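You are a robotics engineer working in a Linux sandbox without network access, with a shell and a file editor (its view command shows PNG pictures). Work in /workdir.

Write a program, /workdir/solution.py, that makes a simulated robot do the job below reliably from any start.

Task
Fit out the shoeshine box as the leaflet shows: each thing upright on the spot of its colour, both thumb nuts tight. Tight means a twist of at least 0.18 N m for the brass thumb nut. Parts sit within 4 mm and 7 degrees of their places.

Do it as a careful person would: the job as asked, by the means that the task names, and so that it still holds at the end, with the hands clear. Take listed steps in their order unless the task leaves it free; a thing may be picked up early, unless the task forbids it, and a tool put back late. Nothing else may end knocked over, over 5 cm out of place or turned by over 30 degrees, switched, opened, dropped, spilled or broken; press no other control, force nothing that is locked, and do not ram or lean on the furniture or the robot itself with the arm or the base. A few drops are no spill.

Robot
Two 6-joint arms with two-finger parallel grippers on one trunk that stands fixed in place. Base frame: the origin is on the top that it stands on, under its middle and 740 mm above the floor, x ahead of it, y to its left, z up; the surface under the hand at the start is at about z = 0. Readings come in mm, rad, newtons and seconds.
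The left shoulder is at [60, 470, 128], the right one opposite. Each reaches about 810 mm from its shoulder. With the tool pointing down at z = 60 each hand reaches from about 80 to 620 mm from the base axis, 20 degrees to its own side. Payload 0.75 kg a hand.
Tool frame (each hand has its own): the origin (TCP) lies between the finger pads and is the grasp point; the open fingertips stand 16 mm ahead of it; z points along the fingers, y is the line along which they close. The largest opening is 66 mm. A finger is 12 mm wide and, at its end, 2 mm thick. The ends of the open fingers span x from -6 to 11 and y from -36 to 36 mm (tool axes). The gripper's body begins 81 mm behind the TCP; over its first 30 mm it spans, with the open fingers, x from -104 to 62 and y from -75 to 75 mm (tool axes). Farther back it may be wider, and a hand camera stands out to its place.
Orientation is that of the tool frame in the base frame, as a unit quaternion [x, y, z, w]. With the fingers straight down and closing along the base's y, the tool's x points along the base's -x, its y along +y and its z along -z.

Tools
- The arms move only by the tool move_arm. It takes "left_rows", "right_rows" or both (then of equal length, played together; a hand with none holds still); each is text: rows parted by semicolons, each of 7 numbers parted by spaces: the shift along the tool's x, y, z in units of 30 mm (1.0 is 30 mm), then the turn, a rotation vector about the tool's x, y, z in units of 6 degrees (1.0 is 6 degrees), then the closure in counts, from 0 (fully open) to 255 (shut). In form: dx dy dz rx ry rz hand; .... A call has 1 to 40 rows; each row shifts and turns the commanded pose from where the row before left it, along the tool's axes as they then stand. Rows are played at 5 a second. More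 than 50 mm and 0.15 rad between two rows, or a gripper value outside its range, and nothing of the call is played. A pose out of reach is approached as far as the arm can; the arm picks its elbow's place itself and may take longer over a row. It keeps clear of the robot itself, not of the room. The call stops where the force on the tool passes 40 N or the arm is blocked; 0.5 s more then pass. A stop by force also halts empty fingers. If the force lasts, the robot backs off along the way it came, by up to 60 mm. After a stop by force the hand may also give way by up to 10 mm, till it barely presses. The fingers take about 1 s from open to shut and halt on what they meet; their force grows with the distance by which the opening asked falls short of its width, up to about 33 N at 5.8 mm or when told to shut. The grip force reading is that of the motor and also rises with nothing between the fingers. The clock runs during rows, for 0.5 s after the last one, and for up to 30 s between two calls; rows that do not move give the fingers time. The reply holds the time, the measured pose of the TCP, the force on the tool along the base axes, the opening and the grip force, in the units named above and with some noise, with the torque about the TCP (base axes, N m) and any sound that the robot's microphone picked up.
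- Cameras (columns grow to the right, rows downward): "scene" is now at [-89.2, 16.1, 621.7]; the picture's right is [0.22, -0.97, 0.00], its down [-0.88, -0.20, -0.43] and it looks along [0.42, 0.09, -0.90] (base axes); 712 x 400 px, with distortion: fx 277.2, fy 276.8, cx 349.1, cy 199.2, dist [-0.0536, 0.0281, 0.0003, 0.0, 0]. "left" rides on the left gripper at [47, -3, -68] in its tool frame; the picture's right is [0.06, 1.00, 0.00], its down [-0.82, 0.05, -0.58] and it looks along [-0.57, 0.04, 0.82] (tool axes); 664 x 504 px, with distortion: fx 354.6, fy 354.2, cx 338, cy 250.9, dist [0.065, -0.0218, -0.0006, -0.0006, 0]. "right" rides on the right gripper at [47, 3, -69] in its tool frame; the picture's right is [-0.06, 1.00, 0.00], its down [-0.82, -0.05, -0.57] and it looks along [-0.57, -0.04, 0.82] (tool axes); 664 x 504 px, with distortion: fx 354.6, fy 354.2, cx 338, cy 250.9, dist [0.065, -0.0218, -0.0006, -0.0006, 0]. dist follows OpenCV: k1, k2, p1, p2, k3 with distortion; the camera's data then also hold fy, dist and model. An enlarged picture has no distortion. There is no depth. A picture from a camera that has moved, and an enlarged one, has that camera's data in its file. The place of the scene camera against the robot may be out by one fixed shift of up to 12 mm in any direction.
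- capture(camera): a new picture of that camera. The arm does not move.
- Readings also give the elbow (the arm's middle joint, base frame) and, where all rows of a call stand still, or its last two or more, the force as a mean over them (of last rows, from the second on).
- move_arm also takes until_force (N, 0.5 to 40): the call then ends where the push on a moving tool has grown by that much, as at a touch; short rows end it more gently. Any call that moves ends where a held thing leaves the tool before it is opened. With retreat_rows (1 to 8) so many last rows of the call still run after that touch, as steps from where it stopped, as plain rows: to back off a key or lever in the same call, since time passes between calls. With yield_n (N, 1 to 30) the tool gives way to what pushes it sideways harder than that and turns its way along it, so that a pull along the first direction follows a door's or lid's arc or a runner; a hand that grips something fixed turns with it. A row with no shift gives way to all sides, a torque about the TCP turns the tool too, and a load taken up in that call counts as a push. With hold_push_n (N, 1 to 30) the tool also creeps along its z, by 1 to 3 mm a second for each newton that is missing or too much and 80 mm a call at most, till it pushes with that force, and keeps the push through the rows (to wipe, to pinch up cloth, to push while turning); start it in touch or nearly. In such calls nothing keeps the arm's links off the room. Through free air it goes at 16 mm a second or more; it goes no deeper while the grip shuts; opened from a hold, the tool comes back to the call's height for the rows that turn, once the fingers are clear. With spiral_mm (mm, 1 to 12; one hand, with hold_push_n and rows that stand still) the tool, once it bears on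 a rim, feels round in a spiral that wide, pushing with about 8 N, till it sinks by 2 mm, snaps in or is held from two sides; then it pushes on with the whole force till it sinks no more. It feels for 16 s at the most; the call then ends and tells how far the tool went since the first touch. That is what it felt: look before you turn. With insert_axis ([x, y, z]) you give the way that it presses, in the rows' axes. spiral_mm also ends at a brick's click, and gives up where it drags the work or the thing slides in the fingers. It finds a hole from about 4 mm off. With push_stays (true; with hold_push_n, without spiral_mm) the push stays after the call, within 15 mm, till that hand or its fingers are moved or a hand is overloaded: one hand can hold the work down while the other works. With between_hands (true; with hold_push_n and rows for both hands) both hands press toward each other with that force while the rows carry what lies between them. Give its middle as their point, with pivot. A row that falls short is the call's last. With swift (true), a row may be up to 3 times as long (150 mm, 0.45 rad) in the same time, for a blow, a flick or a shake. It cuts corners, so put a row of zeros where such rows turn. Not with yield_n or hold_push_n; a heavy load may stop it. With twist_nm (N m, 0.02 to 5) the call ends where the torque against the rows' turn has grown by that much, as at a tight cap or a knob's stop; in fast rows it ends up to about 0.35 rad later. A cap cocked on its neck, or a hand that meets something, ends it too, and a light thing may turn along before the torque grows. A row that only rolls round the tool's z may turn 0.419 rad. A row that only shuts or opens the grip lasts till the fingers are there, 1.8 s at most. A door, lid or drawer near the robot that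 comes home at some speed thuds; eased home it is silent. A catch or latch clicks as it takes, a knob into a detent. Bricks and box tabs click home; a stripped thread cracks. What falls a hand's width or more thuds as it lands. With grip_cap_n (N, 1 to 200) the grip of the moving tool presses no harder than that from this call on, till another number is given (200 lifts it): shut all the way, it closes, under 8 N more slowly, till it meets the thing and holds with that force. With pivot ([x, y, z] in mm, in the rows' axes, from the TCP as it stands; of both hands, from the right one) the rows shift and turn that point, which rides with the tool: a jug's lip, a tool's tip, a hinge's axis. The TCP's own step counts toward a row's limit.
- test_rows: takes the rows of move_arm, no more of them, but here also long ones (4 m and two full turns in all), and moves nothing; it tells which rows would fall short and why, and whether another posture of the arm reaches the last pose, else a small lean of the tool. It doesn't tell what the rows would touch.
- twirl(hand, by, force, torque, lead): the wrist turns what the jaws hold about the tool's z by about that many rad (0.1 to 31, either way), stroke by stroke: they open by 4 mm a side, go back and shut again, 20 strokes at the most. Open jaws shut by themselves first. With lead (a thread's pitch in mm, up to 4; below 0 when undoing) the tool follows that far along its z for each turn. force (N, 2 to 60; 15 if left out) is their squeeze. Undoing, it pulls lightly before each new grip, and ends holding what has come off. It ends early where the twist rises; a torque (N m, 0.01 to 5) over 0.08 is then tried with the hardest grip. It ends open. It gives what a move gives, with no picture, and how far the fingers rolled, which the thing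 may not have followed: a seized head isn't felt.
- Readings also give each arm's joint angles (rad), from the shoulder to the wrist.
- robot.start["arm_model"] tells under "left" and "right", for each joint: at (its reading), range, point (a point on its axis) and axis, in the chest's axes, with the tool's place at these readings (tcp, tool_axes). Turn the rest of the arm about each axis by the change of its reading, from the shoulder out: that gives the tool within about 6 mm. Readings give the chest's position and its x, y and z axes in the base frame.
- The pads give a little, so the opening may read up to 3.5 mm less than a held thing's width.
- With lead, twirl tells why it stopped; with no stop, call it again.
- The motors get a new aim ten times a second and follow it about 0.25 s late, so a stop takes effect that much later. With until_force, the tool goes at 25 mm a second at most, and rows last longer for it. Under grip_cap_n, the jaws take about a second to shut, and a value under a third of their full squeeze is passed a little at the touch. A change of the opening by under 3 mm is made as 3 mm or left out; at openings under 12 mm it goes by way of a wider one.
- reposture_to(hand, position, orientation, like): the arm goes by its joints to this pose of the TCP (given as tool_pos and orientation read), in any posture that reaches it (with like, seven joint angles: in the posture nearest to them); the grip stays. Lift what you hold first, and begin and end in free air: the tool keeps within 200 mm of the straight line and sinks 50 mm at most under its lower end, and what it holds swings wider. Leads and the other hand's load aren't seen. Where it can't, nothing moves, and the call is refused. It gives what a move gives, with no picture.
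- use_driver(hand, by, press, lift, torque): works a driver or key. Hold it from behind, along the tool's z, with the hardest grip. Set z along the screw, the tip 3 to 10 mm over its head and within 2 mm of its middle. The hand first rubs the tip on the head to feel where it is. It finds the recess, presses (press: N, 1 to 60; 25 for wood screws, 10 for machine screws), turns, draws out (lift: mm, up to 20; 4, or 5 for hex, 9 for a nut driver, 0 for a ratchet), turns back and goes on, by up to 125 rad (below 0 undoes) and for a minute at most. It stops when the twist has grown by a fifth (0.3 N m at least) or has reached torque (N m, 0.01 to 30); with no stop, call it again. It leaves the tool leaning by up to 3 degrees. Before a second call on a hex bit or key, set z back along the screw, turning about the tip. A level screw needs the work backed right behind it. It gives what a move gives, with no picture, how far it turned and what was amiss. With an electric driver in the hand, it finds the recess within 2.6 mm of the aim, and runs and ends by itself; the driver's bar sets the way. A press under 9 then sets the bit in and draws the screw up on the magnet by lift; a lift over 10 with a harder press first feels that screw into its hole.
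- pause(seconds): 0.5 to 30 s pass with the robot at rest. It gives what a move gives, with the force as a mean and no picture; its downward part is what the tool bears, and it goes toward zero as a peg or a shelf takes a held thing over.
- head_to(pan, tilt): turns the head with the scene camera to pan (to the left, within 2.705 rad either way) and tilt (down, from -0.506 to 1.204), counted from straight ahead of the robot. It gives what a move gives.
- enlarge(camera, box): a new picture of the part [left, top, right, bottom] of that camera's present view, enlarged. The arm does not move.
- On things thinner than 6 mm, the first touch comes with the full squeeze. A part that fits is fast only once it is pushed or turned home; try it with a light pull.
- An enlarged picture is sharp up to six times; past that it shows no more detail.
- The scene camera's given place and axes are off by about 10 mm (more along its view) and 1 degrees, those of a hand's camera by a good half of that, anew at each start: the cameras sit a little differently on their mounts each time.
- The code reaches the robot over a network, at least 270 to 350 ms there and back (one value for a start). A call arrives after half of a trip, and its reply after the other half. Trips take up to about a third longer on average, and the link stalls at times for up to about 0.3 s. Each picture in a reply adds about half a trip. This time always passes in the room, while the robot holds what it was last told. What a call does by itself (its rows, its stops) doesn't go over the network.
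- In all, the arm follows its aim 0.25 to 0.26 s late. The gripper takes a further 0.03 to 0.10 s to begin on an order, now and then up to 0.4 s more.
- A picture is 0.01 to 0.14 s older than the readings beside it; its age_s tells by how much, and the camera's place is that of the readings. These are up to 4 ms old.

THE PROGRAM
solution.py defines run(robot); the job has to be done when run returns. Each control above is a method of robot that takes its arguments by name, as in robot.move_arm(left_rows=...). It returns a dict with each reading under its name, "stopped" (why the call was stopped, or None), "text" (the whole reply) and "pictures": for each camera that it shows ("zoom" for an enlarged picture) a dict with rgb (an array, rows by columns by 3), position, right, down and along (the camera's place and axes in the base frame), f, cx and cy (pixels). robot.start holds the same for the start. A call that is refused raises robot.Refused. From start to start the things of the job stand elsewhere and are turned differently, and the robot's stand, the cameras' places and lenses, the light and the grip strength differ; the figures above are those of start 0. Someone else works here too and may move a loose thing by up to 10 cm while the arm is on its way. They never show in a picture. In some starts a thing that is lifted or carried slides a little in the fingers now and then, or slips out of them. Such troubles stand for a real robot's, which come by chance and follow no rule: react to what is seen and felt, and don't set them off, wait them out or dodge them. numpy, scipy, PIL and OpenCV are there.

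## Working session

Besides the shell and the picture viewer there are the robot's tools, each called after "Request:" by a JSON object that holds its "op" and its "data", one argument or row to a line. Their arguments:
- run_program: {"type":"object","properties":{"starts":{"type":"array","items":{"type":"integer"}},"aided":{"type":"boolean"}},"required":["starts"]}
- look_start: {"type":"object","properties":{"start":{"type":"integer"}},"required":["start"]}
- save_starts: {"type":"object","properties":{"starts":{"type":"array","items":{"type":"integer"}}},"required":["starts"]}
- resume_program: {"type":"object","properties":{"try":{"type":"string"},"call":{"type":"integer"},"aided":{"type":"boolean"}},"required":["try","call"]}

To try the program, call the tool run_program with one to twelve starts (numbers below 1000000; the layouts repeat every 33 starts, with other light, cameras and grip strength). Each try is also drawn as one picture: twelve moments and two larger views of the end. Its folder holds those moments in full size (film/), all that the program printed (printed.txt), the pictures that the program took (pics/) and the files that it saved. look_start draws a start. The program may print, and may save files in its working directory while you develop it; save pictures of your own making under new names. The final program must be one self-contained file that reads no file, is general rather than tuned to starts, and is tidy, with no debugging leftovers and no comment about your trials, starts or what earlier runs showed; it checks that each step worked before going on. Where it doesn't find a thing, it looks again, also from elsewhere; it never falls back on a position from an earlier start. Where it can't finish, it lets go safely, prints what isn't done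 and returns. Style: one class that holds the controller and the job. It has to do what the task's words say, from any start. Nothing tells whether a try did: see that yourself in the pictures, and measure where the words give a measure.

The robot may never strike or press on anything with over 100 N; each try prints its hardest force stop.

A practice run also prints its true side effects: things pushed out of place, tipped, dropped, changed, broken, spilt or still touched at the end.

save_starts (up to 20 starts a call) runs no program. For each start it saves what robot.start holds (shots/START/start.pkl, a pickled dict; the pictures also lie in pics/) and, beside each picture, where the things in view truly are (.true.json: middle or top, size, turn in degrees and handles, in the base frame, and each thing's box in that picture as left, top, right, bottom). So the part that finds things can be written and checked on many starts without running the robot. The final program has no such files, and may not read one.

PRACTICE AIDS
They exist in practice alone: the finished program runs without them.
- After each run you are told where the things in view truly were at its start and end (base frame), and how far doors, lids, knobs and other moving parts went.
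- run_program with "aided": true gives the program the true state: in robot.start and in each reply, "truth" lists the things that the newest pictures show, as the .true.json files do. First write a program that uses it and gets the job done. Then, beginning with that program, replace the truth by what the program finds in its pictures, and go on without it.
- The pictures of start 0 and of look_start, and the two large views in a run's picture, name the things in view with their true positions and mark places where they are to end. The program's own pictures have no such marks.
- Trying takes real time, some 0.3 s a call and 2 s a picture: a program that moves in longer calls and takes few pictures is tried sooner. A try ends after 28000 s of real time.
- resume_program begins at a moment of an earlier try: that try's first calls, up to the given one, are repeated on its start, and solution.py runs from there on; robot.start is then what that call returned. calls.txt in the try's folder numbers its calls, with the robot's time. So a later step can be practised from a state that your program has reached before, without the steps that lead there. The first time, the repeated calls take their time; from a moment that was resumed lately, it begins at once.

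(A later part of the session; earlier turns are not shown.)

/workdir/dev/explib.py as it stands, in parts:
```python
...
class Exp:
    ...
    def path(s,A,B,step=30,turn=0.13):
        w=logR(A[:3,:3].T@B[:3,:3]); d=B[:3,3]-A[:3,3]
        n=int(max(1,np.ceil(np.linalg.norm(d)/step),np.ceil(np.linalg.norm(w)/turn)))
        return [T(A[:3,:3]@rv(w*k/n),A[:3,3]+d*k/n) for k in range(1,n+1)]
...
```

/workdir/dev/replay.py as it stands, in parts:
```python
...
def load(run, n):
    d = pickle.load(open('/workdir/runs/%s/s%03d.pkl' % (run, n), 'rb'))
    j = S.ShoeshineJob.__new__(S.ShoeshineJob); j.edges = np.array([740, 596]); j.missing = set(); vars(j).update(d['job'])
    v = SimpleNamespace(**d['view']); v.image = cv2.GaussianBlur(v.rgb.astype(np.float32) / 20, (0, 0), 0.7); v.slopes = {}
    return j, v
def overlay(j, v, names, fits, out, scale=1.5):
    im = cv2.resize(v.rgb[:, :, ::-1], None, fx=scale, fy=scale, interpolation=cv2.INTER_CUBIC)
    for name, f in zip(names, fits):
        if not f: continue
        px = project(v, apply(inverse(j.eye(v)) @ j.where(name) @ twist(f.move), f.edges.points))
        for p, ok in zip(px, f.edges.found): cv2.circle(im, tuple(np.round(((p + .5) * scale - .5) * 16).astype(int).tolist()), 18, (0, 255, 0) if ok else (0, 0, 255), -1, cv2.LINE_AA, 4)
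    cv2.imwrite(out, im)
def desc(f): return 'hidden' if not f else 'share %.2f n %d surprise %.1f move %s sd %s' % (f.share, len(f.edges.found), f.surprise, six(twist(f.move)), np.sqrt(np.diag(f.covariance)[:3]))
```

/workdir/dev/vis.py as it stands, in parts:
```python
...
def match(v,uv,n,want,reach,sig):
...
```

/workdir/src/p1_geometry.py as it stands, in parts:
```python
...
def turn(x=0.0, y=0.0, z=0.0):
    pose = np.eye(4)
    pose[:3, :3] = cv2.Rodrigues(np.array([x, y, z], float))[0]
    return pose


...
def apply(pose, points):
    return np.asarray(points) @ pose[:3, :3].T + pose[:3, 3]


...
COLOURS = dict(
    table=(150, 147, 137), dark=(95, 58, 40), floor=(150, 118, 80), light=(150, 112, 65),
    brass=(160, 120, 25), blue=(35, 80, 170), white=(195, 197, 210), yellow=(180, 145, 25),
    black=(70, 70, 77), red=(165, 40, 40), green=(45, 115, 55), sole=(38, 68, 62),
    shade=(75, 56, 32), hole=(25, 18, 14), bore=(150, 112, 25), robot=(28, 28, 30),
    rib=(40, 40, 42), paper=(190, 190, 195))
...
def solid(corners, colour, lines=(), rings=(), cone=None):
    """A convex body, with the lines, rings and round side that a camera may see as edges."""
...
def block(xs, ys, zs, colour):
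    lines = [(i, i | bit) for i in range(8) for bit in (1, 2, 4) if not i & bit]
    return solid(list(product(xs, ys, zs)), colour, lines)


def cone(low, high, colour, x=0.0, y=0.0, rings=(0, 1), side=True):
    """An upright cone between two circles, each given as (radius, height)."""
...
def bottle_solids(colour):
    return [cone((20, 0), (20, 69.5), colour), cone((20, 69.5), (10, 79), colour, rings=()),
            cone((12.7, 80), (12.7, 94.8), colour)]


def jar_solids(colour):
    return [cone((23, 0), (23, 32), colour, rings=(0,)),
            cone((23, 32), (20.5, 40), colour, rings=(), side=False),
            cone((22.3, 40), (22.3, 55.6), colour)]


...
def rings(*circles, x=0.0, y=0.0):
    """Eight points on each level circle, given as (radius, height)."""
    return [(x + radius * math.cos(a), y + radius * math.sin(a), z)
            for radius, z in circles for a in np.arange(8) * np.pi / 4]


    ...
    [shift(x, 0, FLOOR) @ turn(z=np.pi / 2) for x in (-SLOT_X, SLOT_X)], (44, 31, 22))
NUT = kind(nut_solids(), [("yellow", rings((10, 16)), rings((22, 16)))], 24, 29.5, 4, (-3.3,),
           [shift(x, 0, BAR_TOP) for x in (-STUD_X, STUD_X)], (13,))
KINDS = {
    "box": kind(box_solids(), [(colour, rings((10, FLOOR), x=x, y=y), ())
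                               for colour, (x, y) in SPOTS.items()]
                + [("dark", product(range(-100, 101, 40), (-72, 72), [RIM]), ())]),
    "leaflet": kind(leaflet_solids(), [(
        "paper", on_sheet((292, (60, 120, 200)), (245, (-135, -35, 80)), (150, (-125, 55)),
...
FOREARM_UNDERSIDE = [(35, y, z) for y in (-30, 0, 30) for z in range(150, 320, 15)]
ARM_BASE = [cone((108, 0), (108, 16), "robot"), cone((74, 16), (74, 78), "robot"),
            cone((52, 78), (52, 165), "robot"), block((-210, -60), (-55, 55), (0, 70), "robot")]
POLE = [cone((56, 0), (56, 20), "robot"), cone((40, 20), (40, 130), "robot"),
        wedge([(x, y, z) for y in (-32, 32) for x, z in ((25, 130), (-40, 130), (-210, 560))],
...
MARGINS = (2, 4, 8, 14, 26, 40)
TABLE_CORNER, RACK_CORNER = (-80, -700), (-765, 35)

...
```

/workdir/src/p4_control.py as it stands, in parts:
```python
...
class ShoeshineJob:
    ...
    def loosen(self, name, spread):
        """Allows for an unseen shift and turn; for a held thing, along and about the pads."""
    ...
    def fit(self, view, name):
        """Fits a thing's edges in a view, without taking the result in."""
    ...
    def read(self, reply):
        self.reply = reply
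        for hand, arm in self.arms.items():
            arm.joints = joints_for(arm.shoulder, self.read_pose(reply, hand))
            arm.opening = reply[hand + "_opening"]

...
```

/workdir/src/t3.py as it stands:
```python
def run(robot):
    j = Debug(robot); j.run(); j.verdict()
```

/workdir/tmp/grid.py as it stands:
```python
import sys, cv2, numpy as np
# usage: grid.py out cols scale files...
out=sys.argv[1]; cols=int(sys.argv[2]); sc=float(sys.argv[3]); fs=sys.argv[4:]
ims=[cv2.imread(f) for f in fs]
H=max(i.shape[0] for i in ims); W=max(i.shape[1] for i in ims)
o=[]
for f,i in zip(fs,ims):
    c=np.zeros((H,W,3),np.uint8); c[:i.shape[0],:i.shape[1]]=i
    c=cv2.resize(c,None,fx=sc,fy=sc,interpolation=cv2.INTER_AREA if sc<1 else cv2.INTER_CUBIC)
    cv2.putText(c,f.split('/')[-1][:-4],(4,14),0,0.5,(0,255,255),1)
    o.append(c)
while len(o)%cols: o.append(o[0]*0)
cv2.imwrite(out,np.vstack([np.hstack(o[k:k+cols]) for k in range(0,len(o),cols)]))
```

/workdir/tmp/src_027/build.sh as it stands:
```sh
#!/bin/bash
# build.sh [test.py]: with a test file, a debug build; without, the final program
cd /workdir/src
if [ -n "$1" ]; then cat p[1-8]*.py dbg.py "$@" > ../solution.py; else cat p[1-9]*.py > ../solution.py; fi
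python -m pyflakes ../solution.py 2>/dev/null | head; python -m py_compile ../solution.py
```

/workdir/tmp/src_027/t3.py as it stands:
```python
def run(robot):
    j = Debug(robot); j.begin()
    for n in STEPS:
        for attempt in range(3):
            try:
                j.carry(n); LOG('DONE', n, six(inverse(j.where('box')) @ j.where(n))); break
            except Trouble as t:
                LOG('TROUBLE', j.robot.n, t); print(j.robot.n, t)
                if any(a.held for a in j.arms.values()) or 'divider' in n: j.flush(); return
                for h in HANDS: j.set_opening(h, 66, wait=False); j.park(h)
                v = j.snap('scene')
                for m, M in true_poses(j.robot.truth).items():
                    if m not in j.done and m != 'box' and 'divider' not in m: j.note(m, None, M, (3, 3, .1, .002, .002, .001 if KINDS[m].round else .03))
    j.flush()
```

```bash
cd /workdir; for r in runs/032_start{1,14,17,25,9,12,31} runs/028_start0 runs/030_*; do grep -H ": False" $r/log.txt | cut -c6-190; done | head -40; echo; grep -h "sees .*: True" runs/032_*/log.txt | awk '{for(i=1;i<=NF;i++) if($i=="True"){print $(i+1); break}}' | sort -n | awk '{a[NR]=$1} END{print NR, a[1], a[int(NR*0.005)], a[int(NR*0.01)], a[int(NR*0.03)], a[int(NR*.1)], a[int(NR*.5)]}'
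```

```text
032_start1/log.txt:   479 right sees black jar: False  0.59 n86 s1.7 [1.6 1.0 -0.3 | 0.4 -2.4 0.0] // 0.58 n77 s2.2 [5.2 6.8 -1.6 | 6.5 -6.1 -0.0] // 0.62 n75 s0.9 [4.6 7.3 -1.4 | 7.5 -
032_start1/log.txt:   481 right sees black jar: False  0.27 n151 s4.3 [-3.3 0.6 5.3 | -12.7 6.6 -1.4]  OFF 2.9 -5.2 22.3
032_start1/log.txt:   485 right sees black jar: False  0.38 n135 s4.0 [-3.0 1.1 4.2 | -11.0 5.9 -0.3] // 0.38 n139 s3.6 [-2.9 1.2 3.1 | -13.3 6.6 0.2] // 0.29 n46 s4.1 [2.3 8.4 -22.7 | 
032_start1/log.txt:   487 right sees black jar: False  0.44 n145 s1.7 [-2.7 0.4 4.1 | -5.3 3.7 -0.0]  OFF 4.4 -6.6 23.3
032_start1/log.txt:   494 right sees black jar: False  0.41 n99 s2.8 [-1.8 1.3 3.7 | 5.5 -5.8 -0.0] // 0.43 n132 s4.4 [-1.5 0.9 -4.8 | -12.7 4.7 -0.0] // 0.12 n57 s3.5 [0.6 6.6 -17.2 | 
032_start1/log.txt:   497 right sees black jar: False  0.26 n80 s3.9 [-1.8 0.4 -21.3 | 2.5 -4.6 -0.2] // 0.11 n54 s3.2 [-6.0 -8.7 -16.2 | -6.6 -0.3 -0.1] // 0.15 n66 s4.4 [23.8 48.9 -16
032_start14/log.txt:   195 scene sees blue bottle: False  0.51 n30 s4.1 [0.7 1.7 -0.3 | 0.1 -0.0 0.2] // 0.57 n30 s0.6 [-0.1 2.4 -0.0 | -0.0 0.0 0.0]  OFF -3.0 3.4 -0.6
032_start14/log.txt:   433 right sees black jar: False  0.00 n82 s0.0  // 0.00 n82 s0.0 [0.0 -0.0 0.0 | 0.0 0.0 0.0]  OFF 67.4 -40.5 -0.3
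032_start17/log.txt:   437 right sees red jar: False  0.60 n140 s2.2 [0.8 2.4 0.1 | 0.3 0.5 0.0] // 0.61 n140 s0.8 [0.7 2.5 0.1 | 0.8 0.8 -0.0] // 0.48 n143 s4.6 [6.0 6.9 15.7 | -11.9 -
032_start17/log.txt:   439 right sees red jar: False  0.49 n140 s6.4 [-6.0 1.5 5.5 | 0.1 -0.3 -3.1]  OFF 7.3 -0.6 -5.6
032_start12/log.txt:   868 scene sees box: False  0.35 n615 s2.9 [-1.0 1.1 0.3 | 0.0 0.0 0.1] // 0.50 n618 s1.1 [-2.8 4.5 0.0 | 0.0 0.0 0.1]  OFF -2.1 -28.2 -0.6 yaw 0.1
032_start12/log.txt:   943 left sees box: False  0.13 n153 s0.4  // 0.54 n163 s2.7 [-10.5 8.5 -0.0 | 0.0 0.0 0.2]  OFF -2.8 -18.8 -0.5 yaw 0.2
032_start12/log.txt:   943 left sees nut 1: False  0.26 n75 s1.8 [-1.7 -0.5 0.6 | 0.0 -0.0 0.1] // 0.27 n83 s4.4 [-2.0 2.7 13.1 | 0.0 0.0 -0.3]  OFF -3.0 -19.5 0.4
032_start12/log.txt:   972 left sees box: False  0.11 n158 s3.3 [-1.0 2.6 -0.0 | 0.0 0.0 -0.5] // 0.59 n150 s5.5 [-11.8 20.8 0.0 | 0.0 0.0 5.0]  OFF -14.2 -21.5 -0.5 yaw -4.8
032_start12/log.txt:   972 left sees nut 1: False  0.16 n77 s0.4  // 0.24 n89 s5.1 [-3.2 1.7 15.5 | 0.0 -0.0 -0.2]  OFF -3.6 -20.3 0.3
032_start12/log.txt:   1000 left sees box: False  0.14 n160 s1.5 [-0.1 0.6 0.1 | 0.0 -0.0 -0.4] // 0.57 n159 s2.3 [-8.0 8.6 0.0 | 0.0 -0.0 -0.4]  OFF -1.5 -17.0 -0.5 yaw 1.1
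032_start12/log.txt:   1000 left sees nut 1: False  0.25 n77 s2.0 [0.0 -1.6 1.5 | 0.0 0.0 0.2] // 0.29 n92 s4.2 [0.4 -1.0 17.0 | -0.0 -0.0 0.1]  OFF -2.8 -17.2 0.2
032_start12/log.txt:   1028 left sees box: False  0.12 n152 s2.6 [-1.6 1.9 -0.0 | 0.0 0.0 -0.3] // 0.54 n163 s3.2 [-12.5 10.4 -0.0 | 0.0 0.0 0.1]  OFF -2.4 -21.8 -0.5 yaw 0.3
032_start12/log.txt:   1028 left sees nut 1: False  0.19 n74 s2.2 [-1.8 0.3 1.3 | 0.0 0.0 -0.0] // 0.19 n86 s2.0 [-1.5 -0.5 5.5 | -0.0 0.0 0.1]  OFF -3.2 -22.4 0.0
032_start12/log.txt:   1036 scene sees footrest: False  0.17 n198 s0.6  // 0.93 n231 s7.4 [10.6 -9.7 0.1 | -0.0 -0.0 11.8]  OFF 7.7 -12.7 -0.1 yaw -11.8
030_start6/log.txt:   46 left sees bar: False  0.09 n225 s0.3  // 0.09 n221 s0.3 [-1.2 -0.0 0.1 | -0.0 0.0 -0.2]  OFF 62.3 -77.1 -0.4 yaw 2.4

2087 0.04 0.30 0.50 0.71 0.82 0.93
```

```bash
cd /workdir; python - <<'E'
import re,glob,numpy as np
# changes of the hold between consecutive looks
from scipy.spatial.transform import Rotation as R
for f in sorted(glob.glob('runs/03[02]_*/log.txt')+glob.glob('runs/028*/log.txt')):
    last=None; name=None
    for l in open(f):
        if 'PLAN' in l: last=None; name=' '.join(l.split()[4:7]); t=l.split()[1]
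        m=re.match(r'\s+in hand \[(.*) \| (.*)\]',l)
        if m:
            p=np.array(m[1].split(),float); r=R.from_rotvec(np.radians(np.array(m[2].split(),float)))
            if last is not None:
                d=np.linalg.norm(p-last[0]); a=np.degrees((last[1].inv()*r).magnitude())
                if d>3.5 or a>4: print(f[5:-8],t,name,'moved %.1f mm %.1f deg'%(d,a),p-last[0])
            last=p,r
E
```

```text
032_start1 536 black jar right moved 6.5 mm 2.1 deg [-1.3 -1.4  6.2]
032_start1 950 footrest left cost moved 3.7 mm 0.9 deg [-3.5  0.4  1. ]
032_start14 139 short divider 2 moved 0.4 mm 4.9 deg [-0.3  0.   0.2]
032_start14 358 green jar right moved 4.9 mm 0.3 deg [0.3 0.4 4.9]
032_start17 424 red jar right moved 7.9 mm 2.8 deg [ 6.  -0.8 -5. ]
032_start25 443 bar left cost moved 4.1 mm 0.9 deg [ 4.1  0.1 -0.1]
032_start30 81 short divider 2 moved 1.4 mm 4.0 deg [-0.4  0.   1.3]
032_start30 125 short divider 1 moved 4.6 mm 14.5 deg [ 0.2  0.5 -4.6]
032_start30 125 short divider 1 moved 9.7 mm 9.3 deg [-3.8  1.3  8.8]
```

```bash
cd /workdir; sed -n '/== 424/,/MISPLACED red/p' runs/032_start17/log.txt | cut -c1-260; ls runs/032_start17/v4{3,4}*; python tmp/grid.py tmp/g.jpg 2 0.75 runs/032_start17/v{437_right,438_scene,439_right,441_right}.jpg
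```

```text
== 424 t1061 PLAN red jar right cost 1.9 direct True grasp [-1.2 -4.4 59.0 | -94.3 122.9 24.6]
   427 right sees red jar: True  0.68 n86 s1.3  // 0.67 n86 s1.1 [-1.8 -0.2 0.3 | 0.1 0.0 -0.0]  OFF 0.5 0.1 -0.2
   429 right sees red jar: True  0.80 n92 s0.8  // 0.80 n92 s0.3 [0.6 -0.1 0.1 | 0.0 -0.0 -0.0]  OFF 1.1 0.0 -0.1
  431 align 5.3/4.5(3) 0.9/-1.1(2)
  434 lower True 0.9/21.5(2) 1.7/10.9(3) 1.1/4.4(2) 0.7/0.5(2) f [-0.7, 0.0, 2.3]
  435 opening 0.0 -> 44.0 force 24.7
   437 right sees red jar: False  0.60 n140 s2.2 [0.8 2.4 0.1 | 0.3 0.5 0.0] // 0.61 n140 s0.8 [0.7 2.5 0.1 | 0.8 0.8 -0.0] // 0.48 n143 s4.6 [6.0 6.9 15.7 | -11.9 -5.5 0.1]  OFF 0.6 -0.1 -0.6
   438 scene sees red jar: True  0.90 n73 s4.2 [8.4 0.2 -4.9 | -0.4 -0.9 -1.8] // 0.90 n73 s3.8 [9.2 -0.0 -5.9 | -0.5 -0.8 1.4]  OFF 7.2 -0.9 -5.9
   439 right sees red jar: False  0.49 n140 s6.4 [-6.0 1.5 5.5 | 0.1 -0.3 -3.1]  OFF 7.3 -0.6 -5.6
  in hand [-6.9 -1.2 48.7 | 20.4 -24.2 74.6] opening 44.0
   441 right sees red jar: True  0.66 n132 s6.3 [-5.5 2.5 4.8 | 2.3 -0.5 -2.4] // 0.67 n137 s5.6 [-6.7 2.0 5.1 | 1.6 1.0 -1.8] // 0.73 n132 s4.0 [-7.2 2.2 5.1 | 1.8 1.6 -1.4]  OFF 1.0 0.3 -0.3
  in hand [-0.9 -2.0 43.7 | 18.2 -24.2 76.6] opening 44.0
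   441 right sees box: True  0.87 n164 s2.6 [1.3 0.6 -0.6 | -0.0 -0.1 -0.0] // 0.88 n164 s1.6 [1.4 0.6 -0.6 | -0.1 -0.1 -0.0]  OFF 0.8 0.3 -0.6 yaw 0.3
   442 scene sees box: True  0.93 n719 s1.7 [-0.6 -0.5 -0.1 | -0.0 0.0 0.0]  OFF 0.6 0.6 -0.6 yaw 0.3
  444 align 1.4/4.1(-0) 0.6/2.4(1)
  448 lower True 0.6/40.4(1) 1.4/27.7(2) 1.7/16.0(1) 0.9/4.7(2) 1.3/1.7(1) f [0.5, -0.2, 0.9]
   449 right sees red jar: True  0.70 n123 s2.0 [-0.4 -0.7 0.3 | -0.2 0.1 0.3] // 0.77 n123 s1.5 [-0.7 -3.1 1.1 | -2.0 -0.1 -0.2] // 0.79 n127 s0.8 [-0.4 -2.5 0.9 | -0.9 -0.6 0.1]  OFF 0.5 0.1 1.0
  in hand [-0.1 -0.6 42.6 | 20.0 -25.5 76.5] opening 44.0
   449 right sees box: True  0.89 n253 s0.8  // 0.89 n253 s0.2 [-0.4 -0.0 0.0 | 0.0 0.0 0.0]  OFF 0.6 0.9 -0.6 yaw 0.3
   450 scene sees box: True  0.91 n654 s0.7   OFF 0.5 0.9 -0.6 yaw 0.3
  453 align 0.7/-3.6(4) 2.4/-3.5(1) 1.1/-2.2(-1)
  457 lower True 1.1/1.8(-1) 0.5/2.0(0) 0.8/1.1(2) 2.0/0.7(3) 3.4/0.4(4) f [0.6, 1.6, 4.2]
  458 opening 52.6 -> 54.0 force 0.2
   461 right sees red jar: True  0.86 n53 s1.4  // 0.86 n50 s0.9 [-1.1 0.6 1.3 | 0.2 1.6 -0.0]  OFF -0.7 0.6 2.6
MISPLACED red jar [-3.1 0.9 1.9 | -0.1 1.1 90.0]
runs/032_start17/v437_right.jpg
runs/032_start17/v438_scene.jpg
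runs/032_start17/v439_right.jpg
runs/032_start17/v441_right.jpg
runs/032_start17/v442_scene.jpg
runs/032_start17/v449_right.jpg
```

View /workdir/tmp/g.jpg

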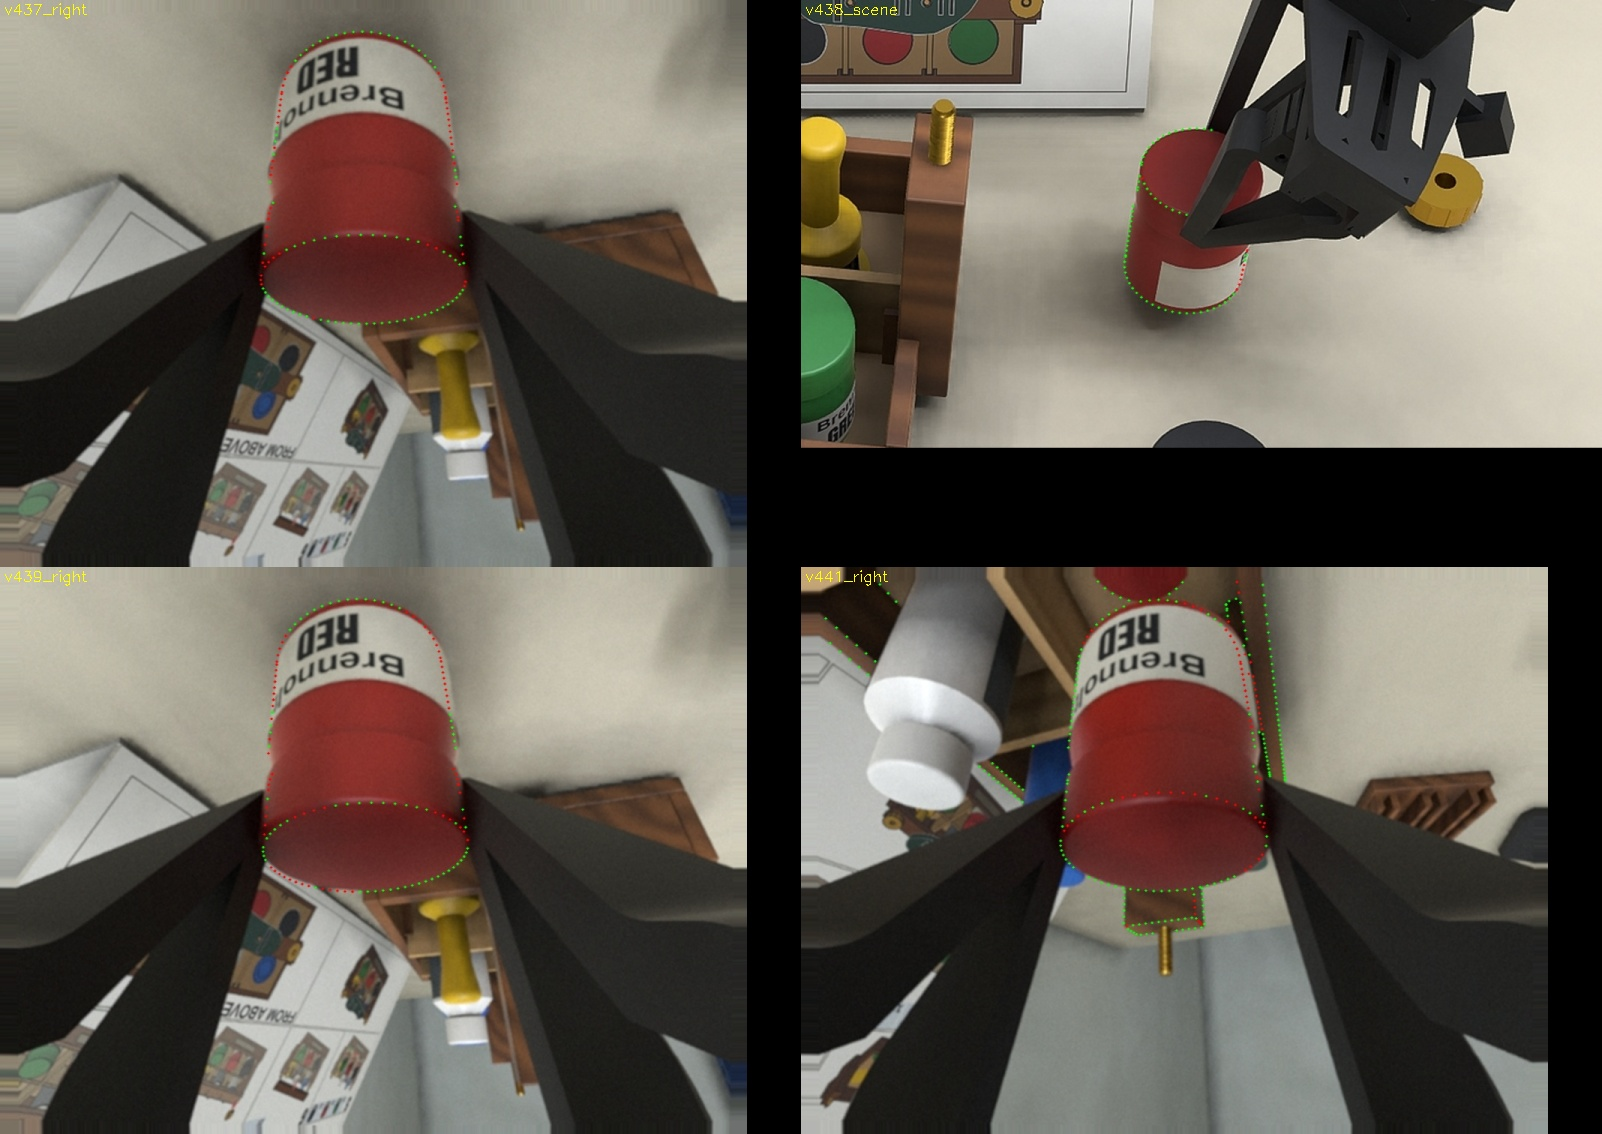

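```bash
cd /workdir; cat > dev/roundtest.py <<'E'
import sys,re,glob,os; sys.path.insert(0,'/workdir/dev')
from replay import *
cases=[]
for run in ('032_start1','032_start14','032_start17','032_start25','032_start9','032_start12'):
    for l in open('runs/%s/log.txt'%run):
        m=re.match(r'\s+(\d+) (left|right) sees (\w+ (?:jar|bottle)|brush): (True|False)',l)
        if m and not (run=='032_start1' and 481<=int(m[1])<=497) and (run,m[1]) not in (('032_start14','433'),('032_start17','439'),('032_start17','441')): cases.append((run,int(m[1]),m[3]))
def variant(k):
    if k>=1:
        S.COLOURS['black']=(44,44,48)
        for c in ('red','green','black'):
            KINDS[c+' jar'].solids=[cone((23,0),(23,23),c,rings=(0,),side=False),cone((23,23),(23,32),c,rings=()),cone((23,32),(20.5,40),c,rings=(),side=False),cone((22.3,40),(22.3,55.6),c)]
    if k>=2:
        for c in ('blue','white'):
            KINDS[c+' bottle'].solids=[cone((20,0),(20,10),c,rings=(0,)),cone((20,10),(20,55),c,rings=(),side=False),cone((20,55),(20,69.5),c,rings=(1,))]+bottle_solids(c)[1:]
for k in (0,2):
    variant(k); res={}
    for run,n,name in cases:
        j,v=load(run,n); j.loosen(name,(.5,.5,.5,.01,.01,.003)); f=j.fit(v,name)
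        if f: res.setdefault(name,[]).append(f.merit)
    for name,r in sorted(res.items()): print(k,name,len(r),np.sort(r)[:6],'median %.2f'%np.median(r))
E
time python dev/roundtest.py; grep -l "" /dev/null; grep -n "blue bottle: True" runs/032_start17/log.txt | head -5 | cut -c1-80
```

```text
0 black jar 57 [0.41 0.6  0.63 0.64 0.65 0.7 ] median 0.78
0 blue bottle 42 [0.71 0.72 0.73 0.77 0.77 0.77] median 0.84
0 brush 48 [0.74 0.75 0.75 0.77 0.77 0.78] median 0.91
0 green jar 54 [0.51 0.6  0.62 0.65 0.67 0.68] median 0.87
0 red jar 41 [0.64 0.68 0.68 0.71 0.71 0.75] median 0.83
0 white bottle 36 [0.69 0.7  0.73 0.74 0.79 0.8 ] median 0.89
2 black jar 57 [0.21 0.31 0.39 0.48 0.52 0.58] median 0.80
2 blue bottle 42 [0.7  0.72 0.74 0.75 0.75 0.77] median 0.84
2 brush 48 [0.74 0.75 0.75 0.77 0.77 0.78] median 0.91
2 green jar 54 [0.5  0.65 0.65 0.66 0.7  0.73] median 0.86
2 red jar 41 [0.7  0.74 0.76 0.78 0.78 0.78] median 0.85
2 white bottle 36 [0.7  0.74 0.77 0.78 0.8  0.82] median 0.88
12:   12 scene sees blue bottle: True  0.89 n136 s1.7 [4.1 -2.0 0.3 | 0.1 0.1 -0
244:   278 right sees blue bottle: True  0.76 n75 s1.8 [-1.7 -0.8 0.7 | -0.1 0.1
245:   280 right sees blue bottle: True  0.78 n75 s1.2  // 0.78 n75 s1.3 [-0.2 0
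249:   291 right sees blue bottle: True  0.89 n118 s1.4  // 0.74 n105 s0.6 [2.5 
251:   293 right sees blue bottle: True  0.72 n105 s1.6 [1.3 0.5 0.2 | 0.3 -0.9 
real	0m35.718s
user	0m35.055s
sys	0m1.174s
```

```bash
cd /workdir; cat >> dev/roundtest.py <<'E'
low=[]
for run,n,name in cases:
    j,v=load(run,n); j.loosen(name,(.5,.5,.5,.01,.01,.003)); f=j.fit(v,name)
    if f and f.merit<0.71 and len(low)<16: print(run,n,name,desc(f)); overlay(j,v,[name],[f],'tmp/o_%s_%d.jpg'%(run[9:],n)); low.append('tmp/o_%s_%d.jpg'%(run[9:],n))
os.system('python tmp/grid.py tmp/g.jpg 4 0.5 '+' '.join(low))
E
sed -i 's/^for k in (0,2):/for k in (2,):/' dev/roundtest.py; python dev/roundtest.py
```

```text
2 black jar 57 [0.21 0.31 0.39 0.48 0.52 0.58] median 0.80
2 blue bottle 42 [0.7  0.72 0.74 0.75 0.75 0.77] median 0.84
2 brush 48 [0.74 0.75 0.75 0.77 0.77 0.78] median 0.91
2 green jar 54 [0.5  0.65 0.65 0.66 0.7  0.73] median 0.86
2 red jar 41 [0.7  0.74 0.76 0.78 0.78 0.78] median 0.85
2 white bottle 36 [0.7  0.74 0.77 0.78 0.8  0.82] median 0.88
032_start1 419 green jar share 0.70 n 89 surprise 2.1 move [0.3 -0.8 0.1 | -0.1 0.4 0.3] sd [0.17 0.26 0.07]
032_start1 479 black jar share 0.71 n 85 surprise 1.7 move [1.5 1.0 -0.4 | 0.3 -1.9 0.0] sd [0.15 0.19 0.12]
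032_start1 552 black jar share 0.82 n 83 surprise 7.8 move [0.2 -0.1 -4.1 | -0.1 -0.6 0.4] sd [0.09 0.13 0.13]
032_start1 563 black jar share 0.70 n 79 surprise 1.2 move [-0.1 -0.1 0.4 | 0.2 -0.3 0.0] sd [0.08 0.1  0.15]
032_start1 574 black jar share 0.27 n 28 surprise 4.1 move [-2.4 -3.3 4.8 | 1.7 0.1 0.0] sd [1.09 0.76 0.93]
032_start14 372 green jar share 0.66 n 84 surprise 1.9 move [1.8 0.5 -0.9 | 0.9 -1.1 -0.0] sd [0.26 0.16 0.11]
032_start14 382 green jar share 0.50 n 73 surprise 2.1 move [-0.4 -0.7 0.3 | -0.3 1.0 0.0] sd [0.1  0.2  0.17]
032_start14 474 black jar share 0.58 n 48 surprise 0.9 move [-0.3 -0.5 -0.9 | 0.5 0.5 -0.0] sd [0.35 0.73 0.5 ]
032_start17 299 blue bottle share 0.70 n 103 surprise 0.6 move [-0.0 0.3 -0.2 | 0.2 0.0 0.0] sd [0.17 0.26 0.1 ]
032_start17 437 red jar share 0.70 n 120 surprise 2.5 move [0.8 2.5 0.1 | 0.5 0.8 0.0] sd [0.12 0.1  0.07]
032_start17 521 black jar share 0.63 n 122 surprise 3.2 move [-1.1 1.8 0.5 | 0.8 0.5 -0.0] sd [0.12 0.15 0.08]
032_start17 529 black jar share 0.48 n 57 surprise 1.3 move [0.7 -0.8 -0.5 | -0.5 -1.4 0.0] sd [0.19 0.26 0.48]
032_start25 413 black jar share 0.79 n 58 surprise 4.5 move [-1.1 1.0 0.4 | 2.1 1.5 0.0] sd [0.16 0.16 0.25]
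032_start25 442 black jar share 0.31 n 43 surprise 0.9 move [0.2 -1.1 -0.3 | -0.5 -0.3 -0.0] sd [0.29 0.74 1.25]
032_start9 323 white bottle share 0.70 n 117 surprise 0.8 move [0.5 -0.2 -0.2 | -0.2 -0.3 -0.1] sd [0.18 0.13 0.11]
032_start9 395 green jar share 0.65 n 89 surprise 0.4 move [0.1 -0.0 -0.2 | 0.0 -0.0 -0.0] sd [0.11 0.16 0.12]
```

View /workdir/tmp/g.jpg

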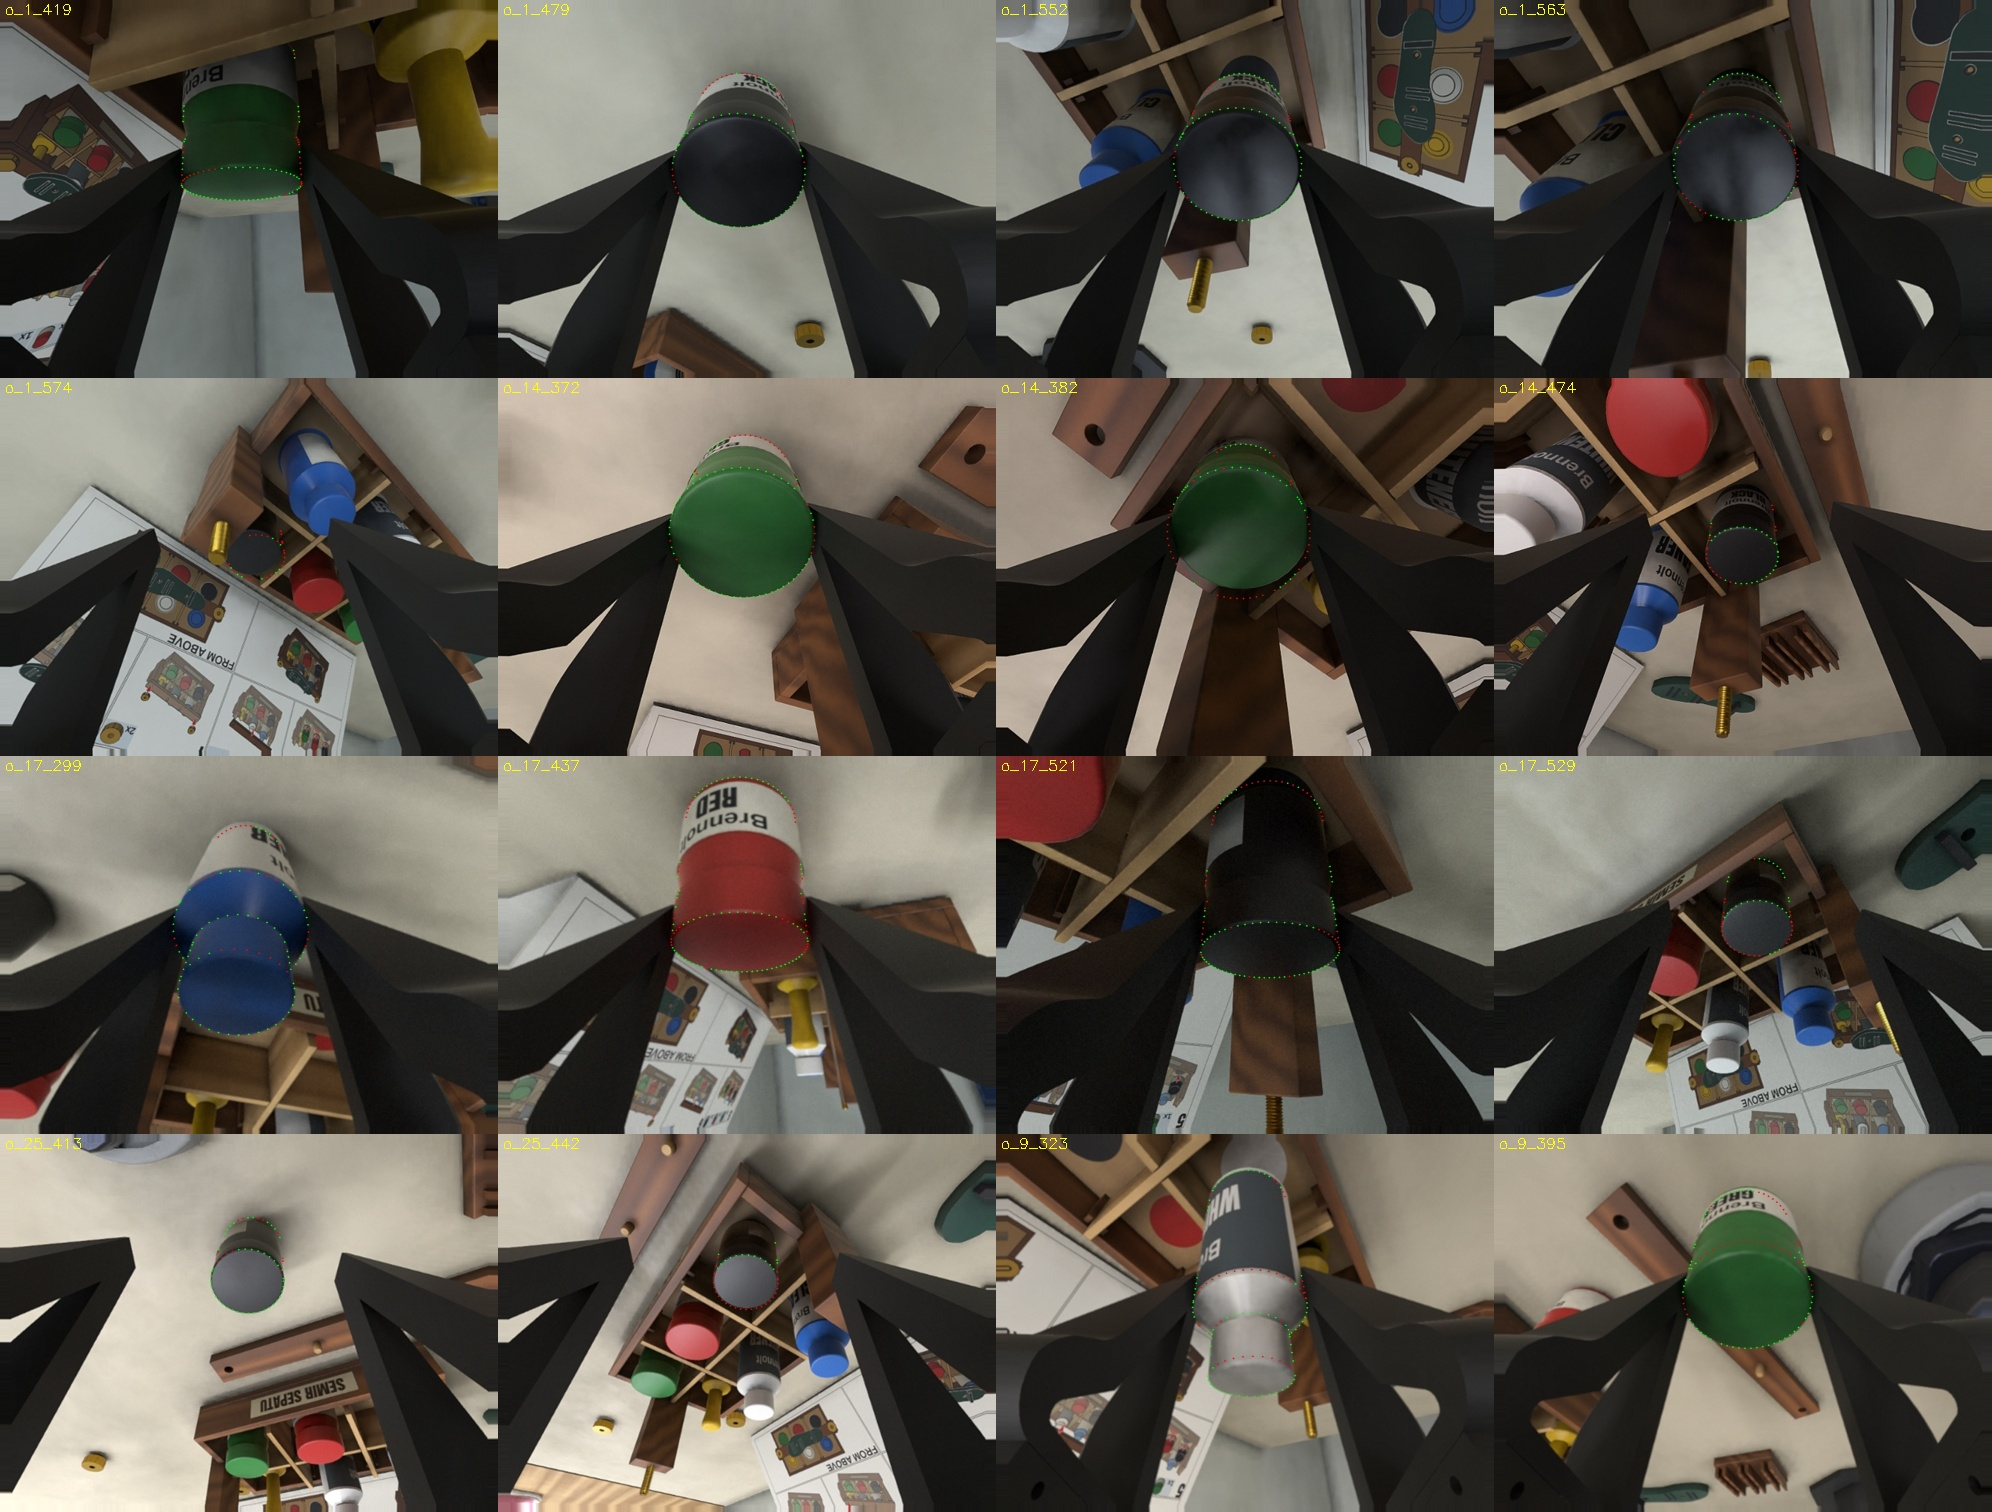

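```bash
cd /workdir; python - <<'E'
import re
p='src/p1_geometry.py'; s=open(p).read()
s=s.replace('''robot=(28, 28, 30)''','''robot=(54, 54, 58)''')
s=s.replace('''def jar_solids(colour):
    return [cone((23, 0), (23, 32), colour, rings=(0,)),
''','''def jar_solids(colour):
    """The side of the lowest part is left out, as its pale label hardly shows against the table."""
    return [cone((23, 0), (23, 23), colour, rings=(0,), side=False),
            cone((23, 23), (23, 32), colour, rings=()),
''')
s=s.replace('''ARM_BASE = [cone((108, 0), (108, 16), "robot"), cone((74, 16), (74, 78), "robot"),
            cone((52, 78), (52, 165), "robot"), block((-210, -60), (-55, 55), (0, 70), "robot")]
''','''ARM_BASE = [solid(apply(turn(z=np.pi / 8), rings((108, 0), (108, 11))), "robot"),
            cone((74, 11), (74, 78), "robot"), cone((52, 78), (52, 165), "robot"),
            block((-210, -60), (-55, 55), (0, 70), "robot")]
# By height, how near to the axis of its base the robot lets a hand come.
KEEP_OUT = ((15, 30, 98, 102), (107, 115, 115, 0))
''')
s=s.replace("24, 29.5, 4, (-3.3,),","24, 29.5, 4, (-3.3, 2),")
s=s.replace("TABLE_CORNER, RACK_CORNER = (-80, -700), (-765, 35)","TABLE_NEAR, TABLE_WIDTH, RACK_CORNER = -80, 1260, (-765, 35)")
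open(p,'w').write(s)
E
src/build.sh t3.py; cat > dev/roundtest.py <<'E'
import sys,re,glob,os; sys.path.insert(0,'/workdir/dev')
from replay import *
res={}
for run in ('032_start1','032_start14','032_start17','032_start25','032_start9'):
    for l in open('runs/%s/log.txt'%run):
        m=re.match(r'\s+(\d+) (left|right) sees (.*): (True|False)  (\S+)',l)
        if m and not (run=='032_start1' and 481<=int(m[1])<=497) and (run,m[1]) not in (('032_start14','433'),('032_start17','439'),('032_start17','441')) and m[3] not in ('box','holder','leaflet'):
            name=m[3]; j,v=load(run,int(m[1]))
            if name in j.missing: continue
            j.loosen(name,(.5,.5,.5,.01,.01,.003)); f=j.fit(v,name)
            if f: res.setdefault(name,[]).append((f.share,float(m[5])))
for name,r in sorted(res.items()): r=np.array(r); print(name,len(r),'new',np.sort(r[:,0])[:5],'%.2f'%np.median(r[:,0]),'old',np.sort(r[:,1])[:5],'%.2f'%np.median(r[:,1]))
E
python dev/roundtest.py
```

```text
bar 56 new [0.82 0.88 0.89 0.89 0.89] 0.95 old [0.82 0.83 0.88 0.88 0.89] 0.95
black jar 51 new [0.73 0.73 0.73 0.74 0.75] 0.84 old [0.48 0.59 0.61 0.64 0.66] 0.79
blue bottle 36 new [0.7  0.72 0.73 0.75 0.77] 0.83 old [0.66 0.71 0.72 0.76 0.77] 0.83
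brush 42 new [0.72 0.75 0.75 0.77 0.78] 0.91 old [0.73 0.75 0.77 0.78 0.78] 0.89
footrest 21 new [0.5  0.84 0.88 0.91 0.91] 0.95 old [0.49 0.54 0.89 0.91 0.91] 0.95
green jar 42 new [0.61 0.66 0.67 0.68 0.68] 0.85 old [0.5  0.62 0.64 0.65 0.69] 0.83
left fingers 23 new [0.9  0.93 0.94 0.96 0.97] 0.99 old [0.9  0.94 0.94 0.95 0.96] 0.99
long divider 41 new [0.85 0.87 0.9  0.91 0.91] 0.97 old [0.83 0.86 0.86 0.87 0.9 ] 0.98
nut 1 64 new [0.31 0.82 0.84 0.85 0.86] 0.92 old [0.24 0.82 0.84 0.86 0.86] 0.93
nut 2 79 new [0.84 0.86 0.86 0.87 0.88] 0.92 old [0.33 0.84 0.84 0.85 0.85] 0.92
red jar 35 new [0.69 0.73 0.74 0.76 0.79] 0.85 old [0.6  0.67 0.68 0.7  0.71] 0.82
right fingers 23 new [0.9  0.95 0.95 0.97 0.97] 0.98 old [0.91 0.94 0.95 0.96 0.97] 0.99
short divider 1 63 new [0.85 0.86 0.86 0.87 0.88] 0.94 old [0.81 0.81 0.84 0.84 0.86] 0.94
short divider 2 84 new [0.76 0.8  0.81 0.83 0.86] 0.96 old [0.81 0.84 0.85 0.87 0.87] 0.95
white bottle 30 new [0.69 0.7  0.73 0.74 0.79] 0.88 old [0.68 0.71 0.74 0.78 0.81] 0.88
```

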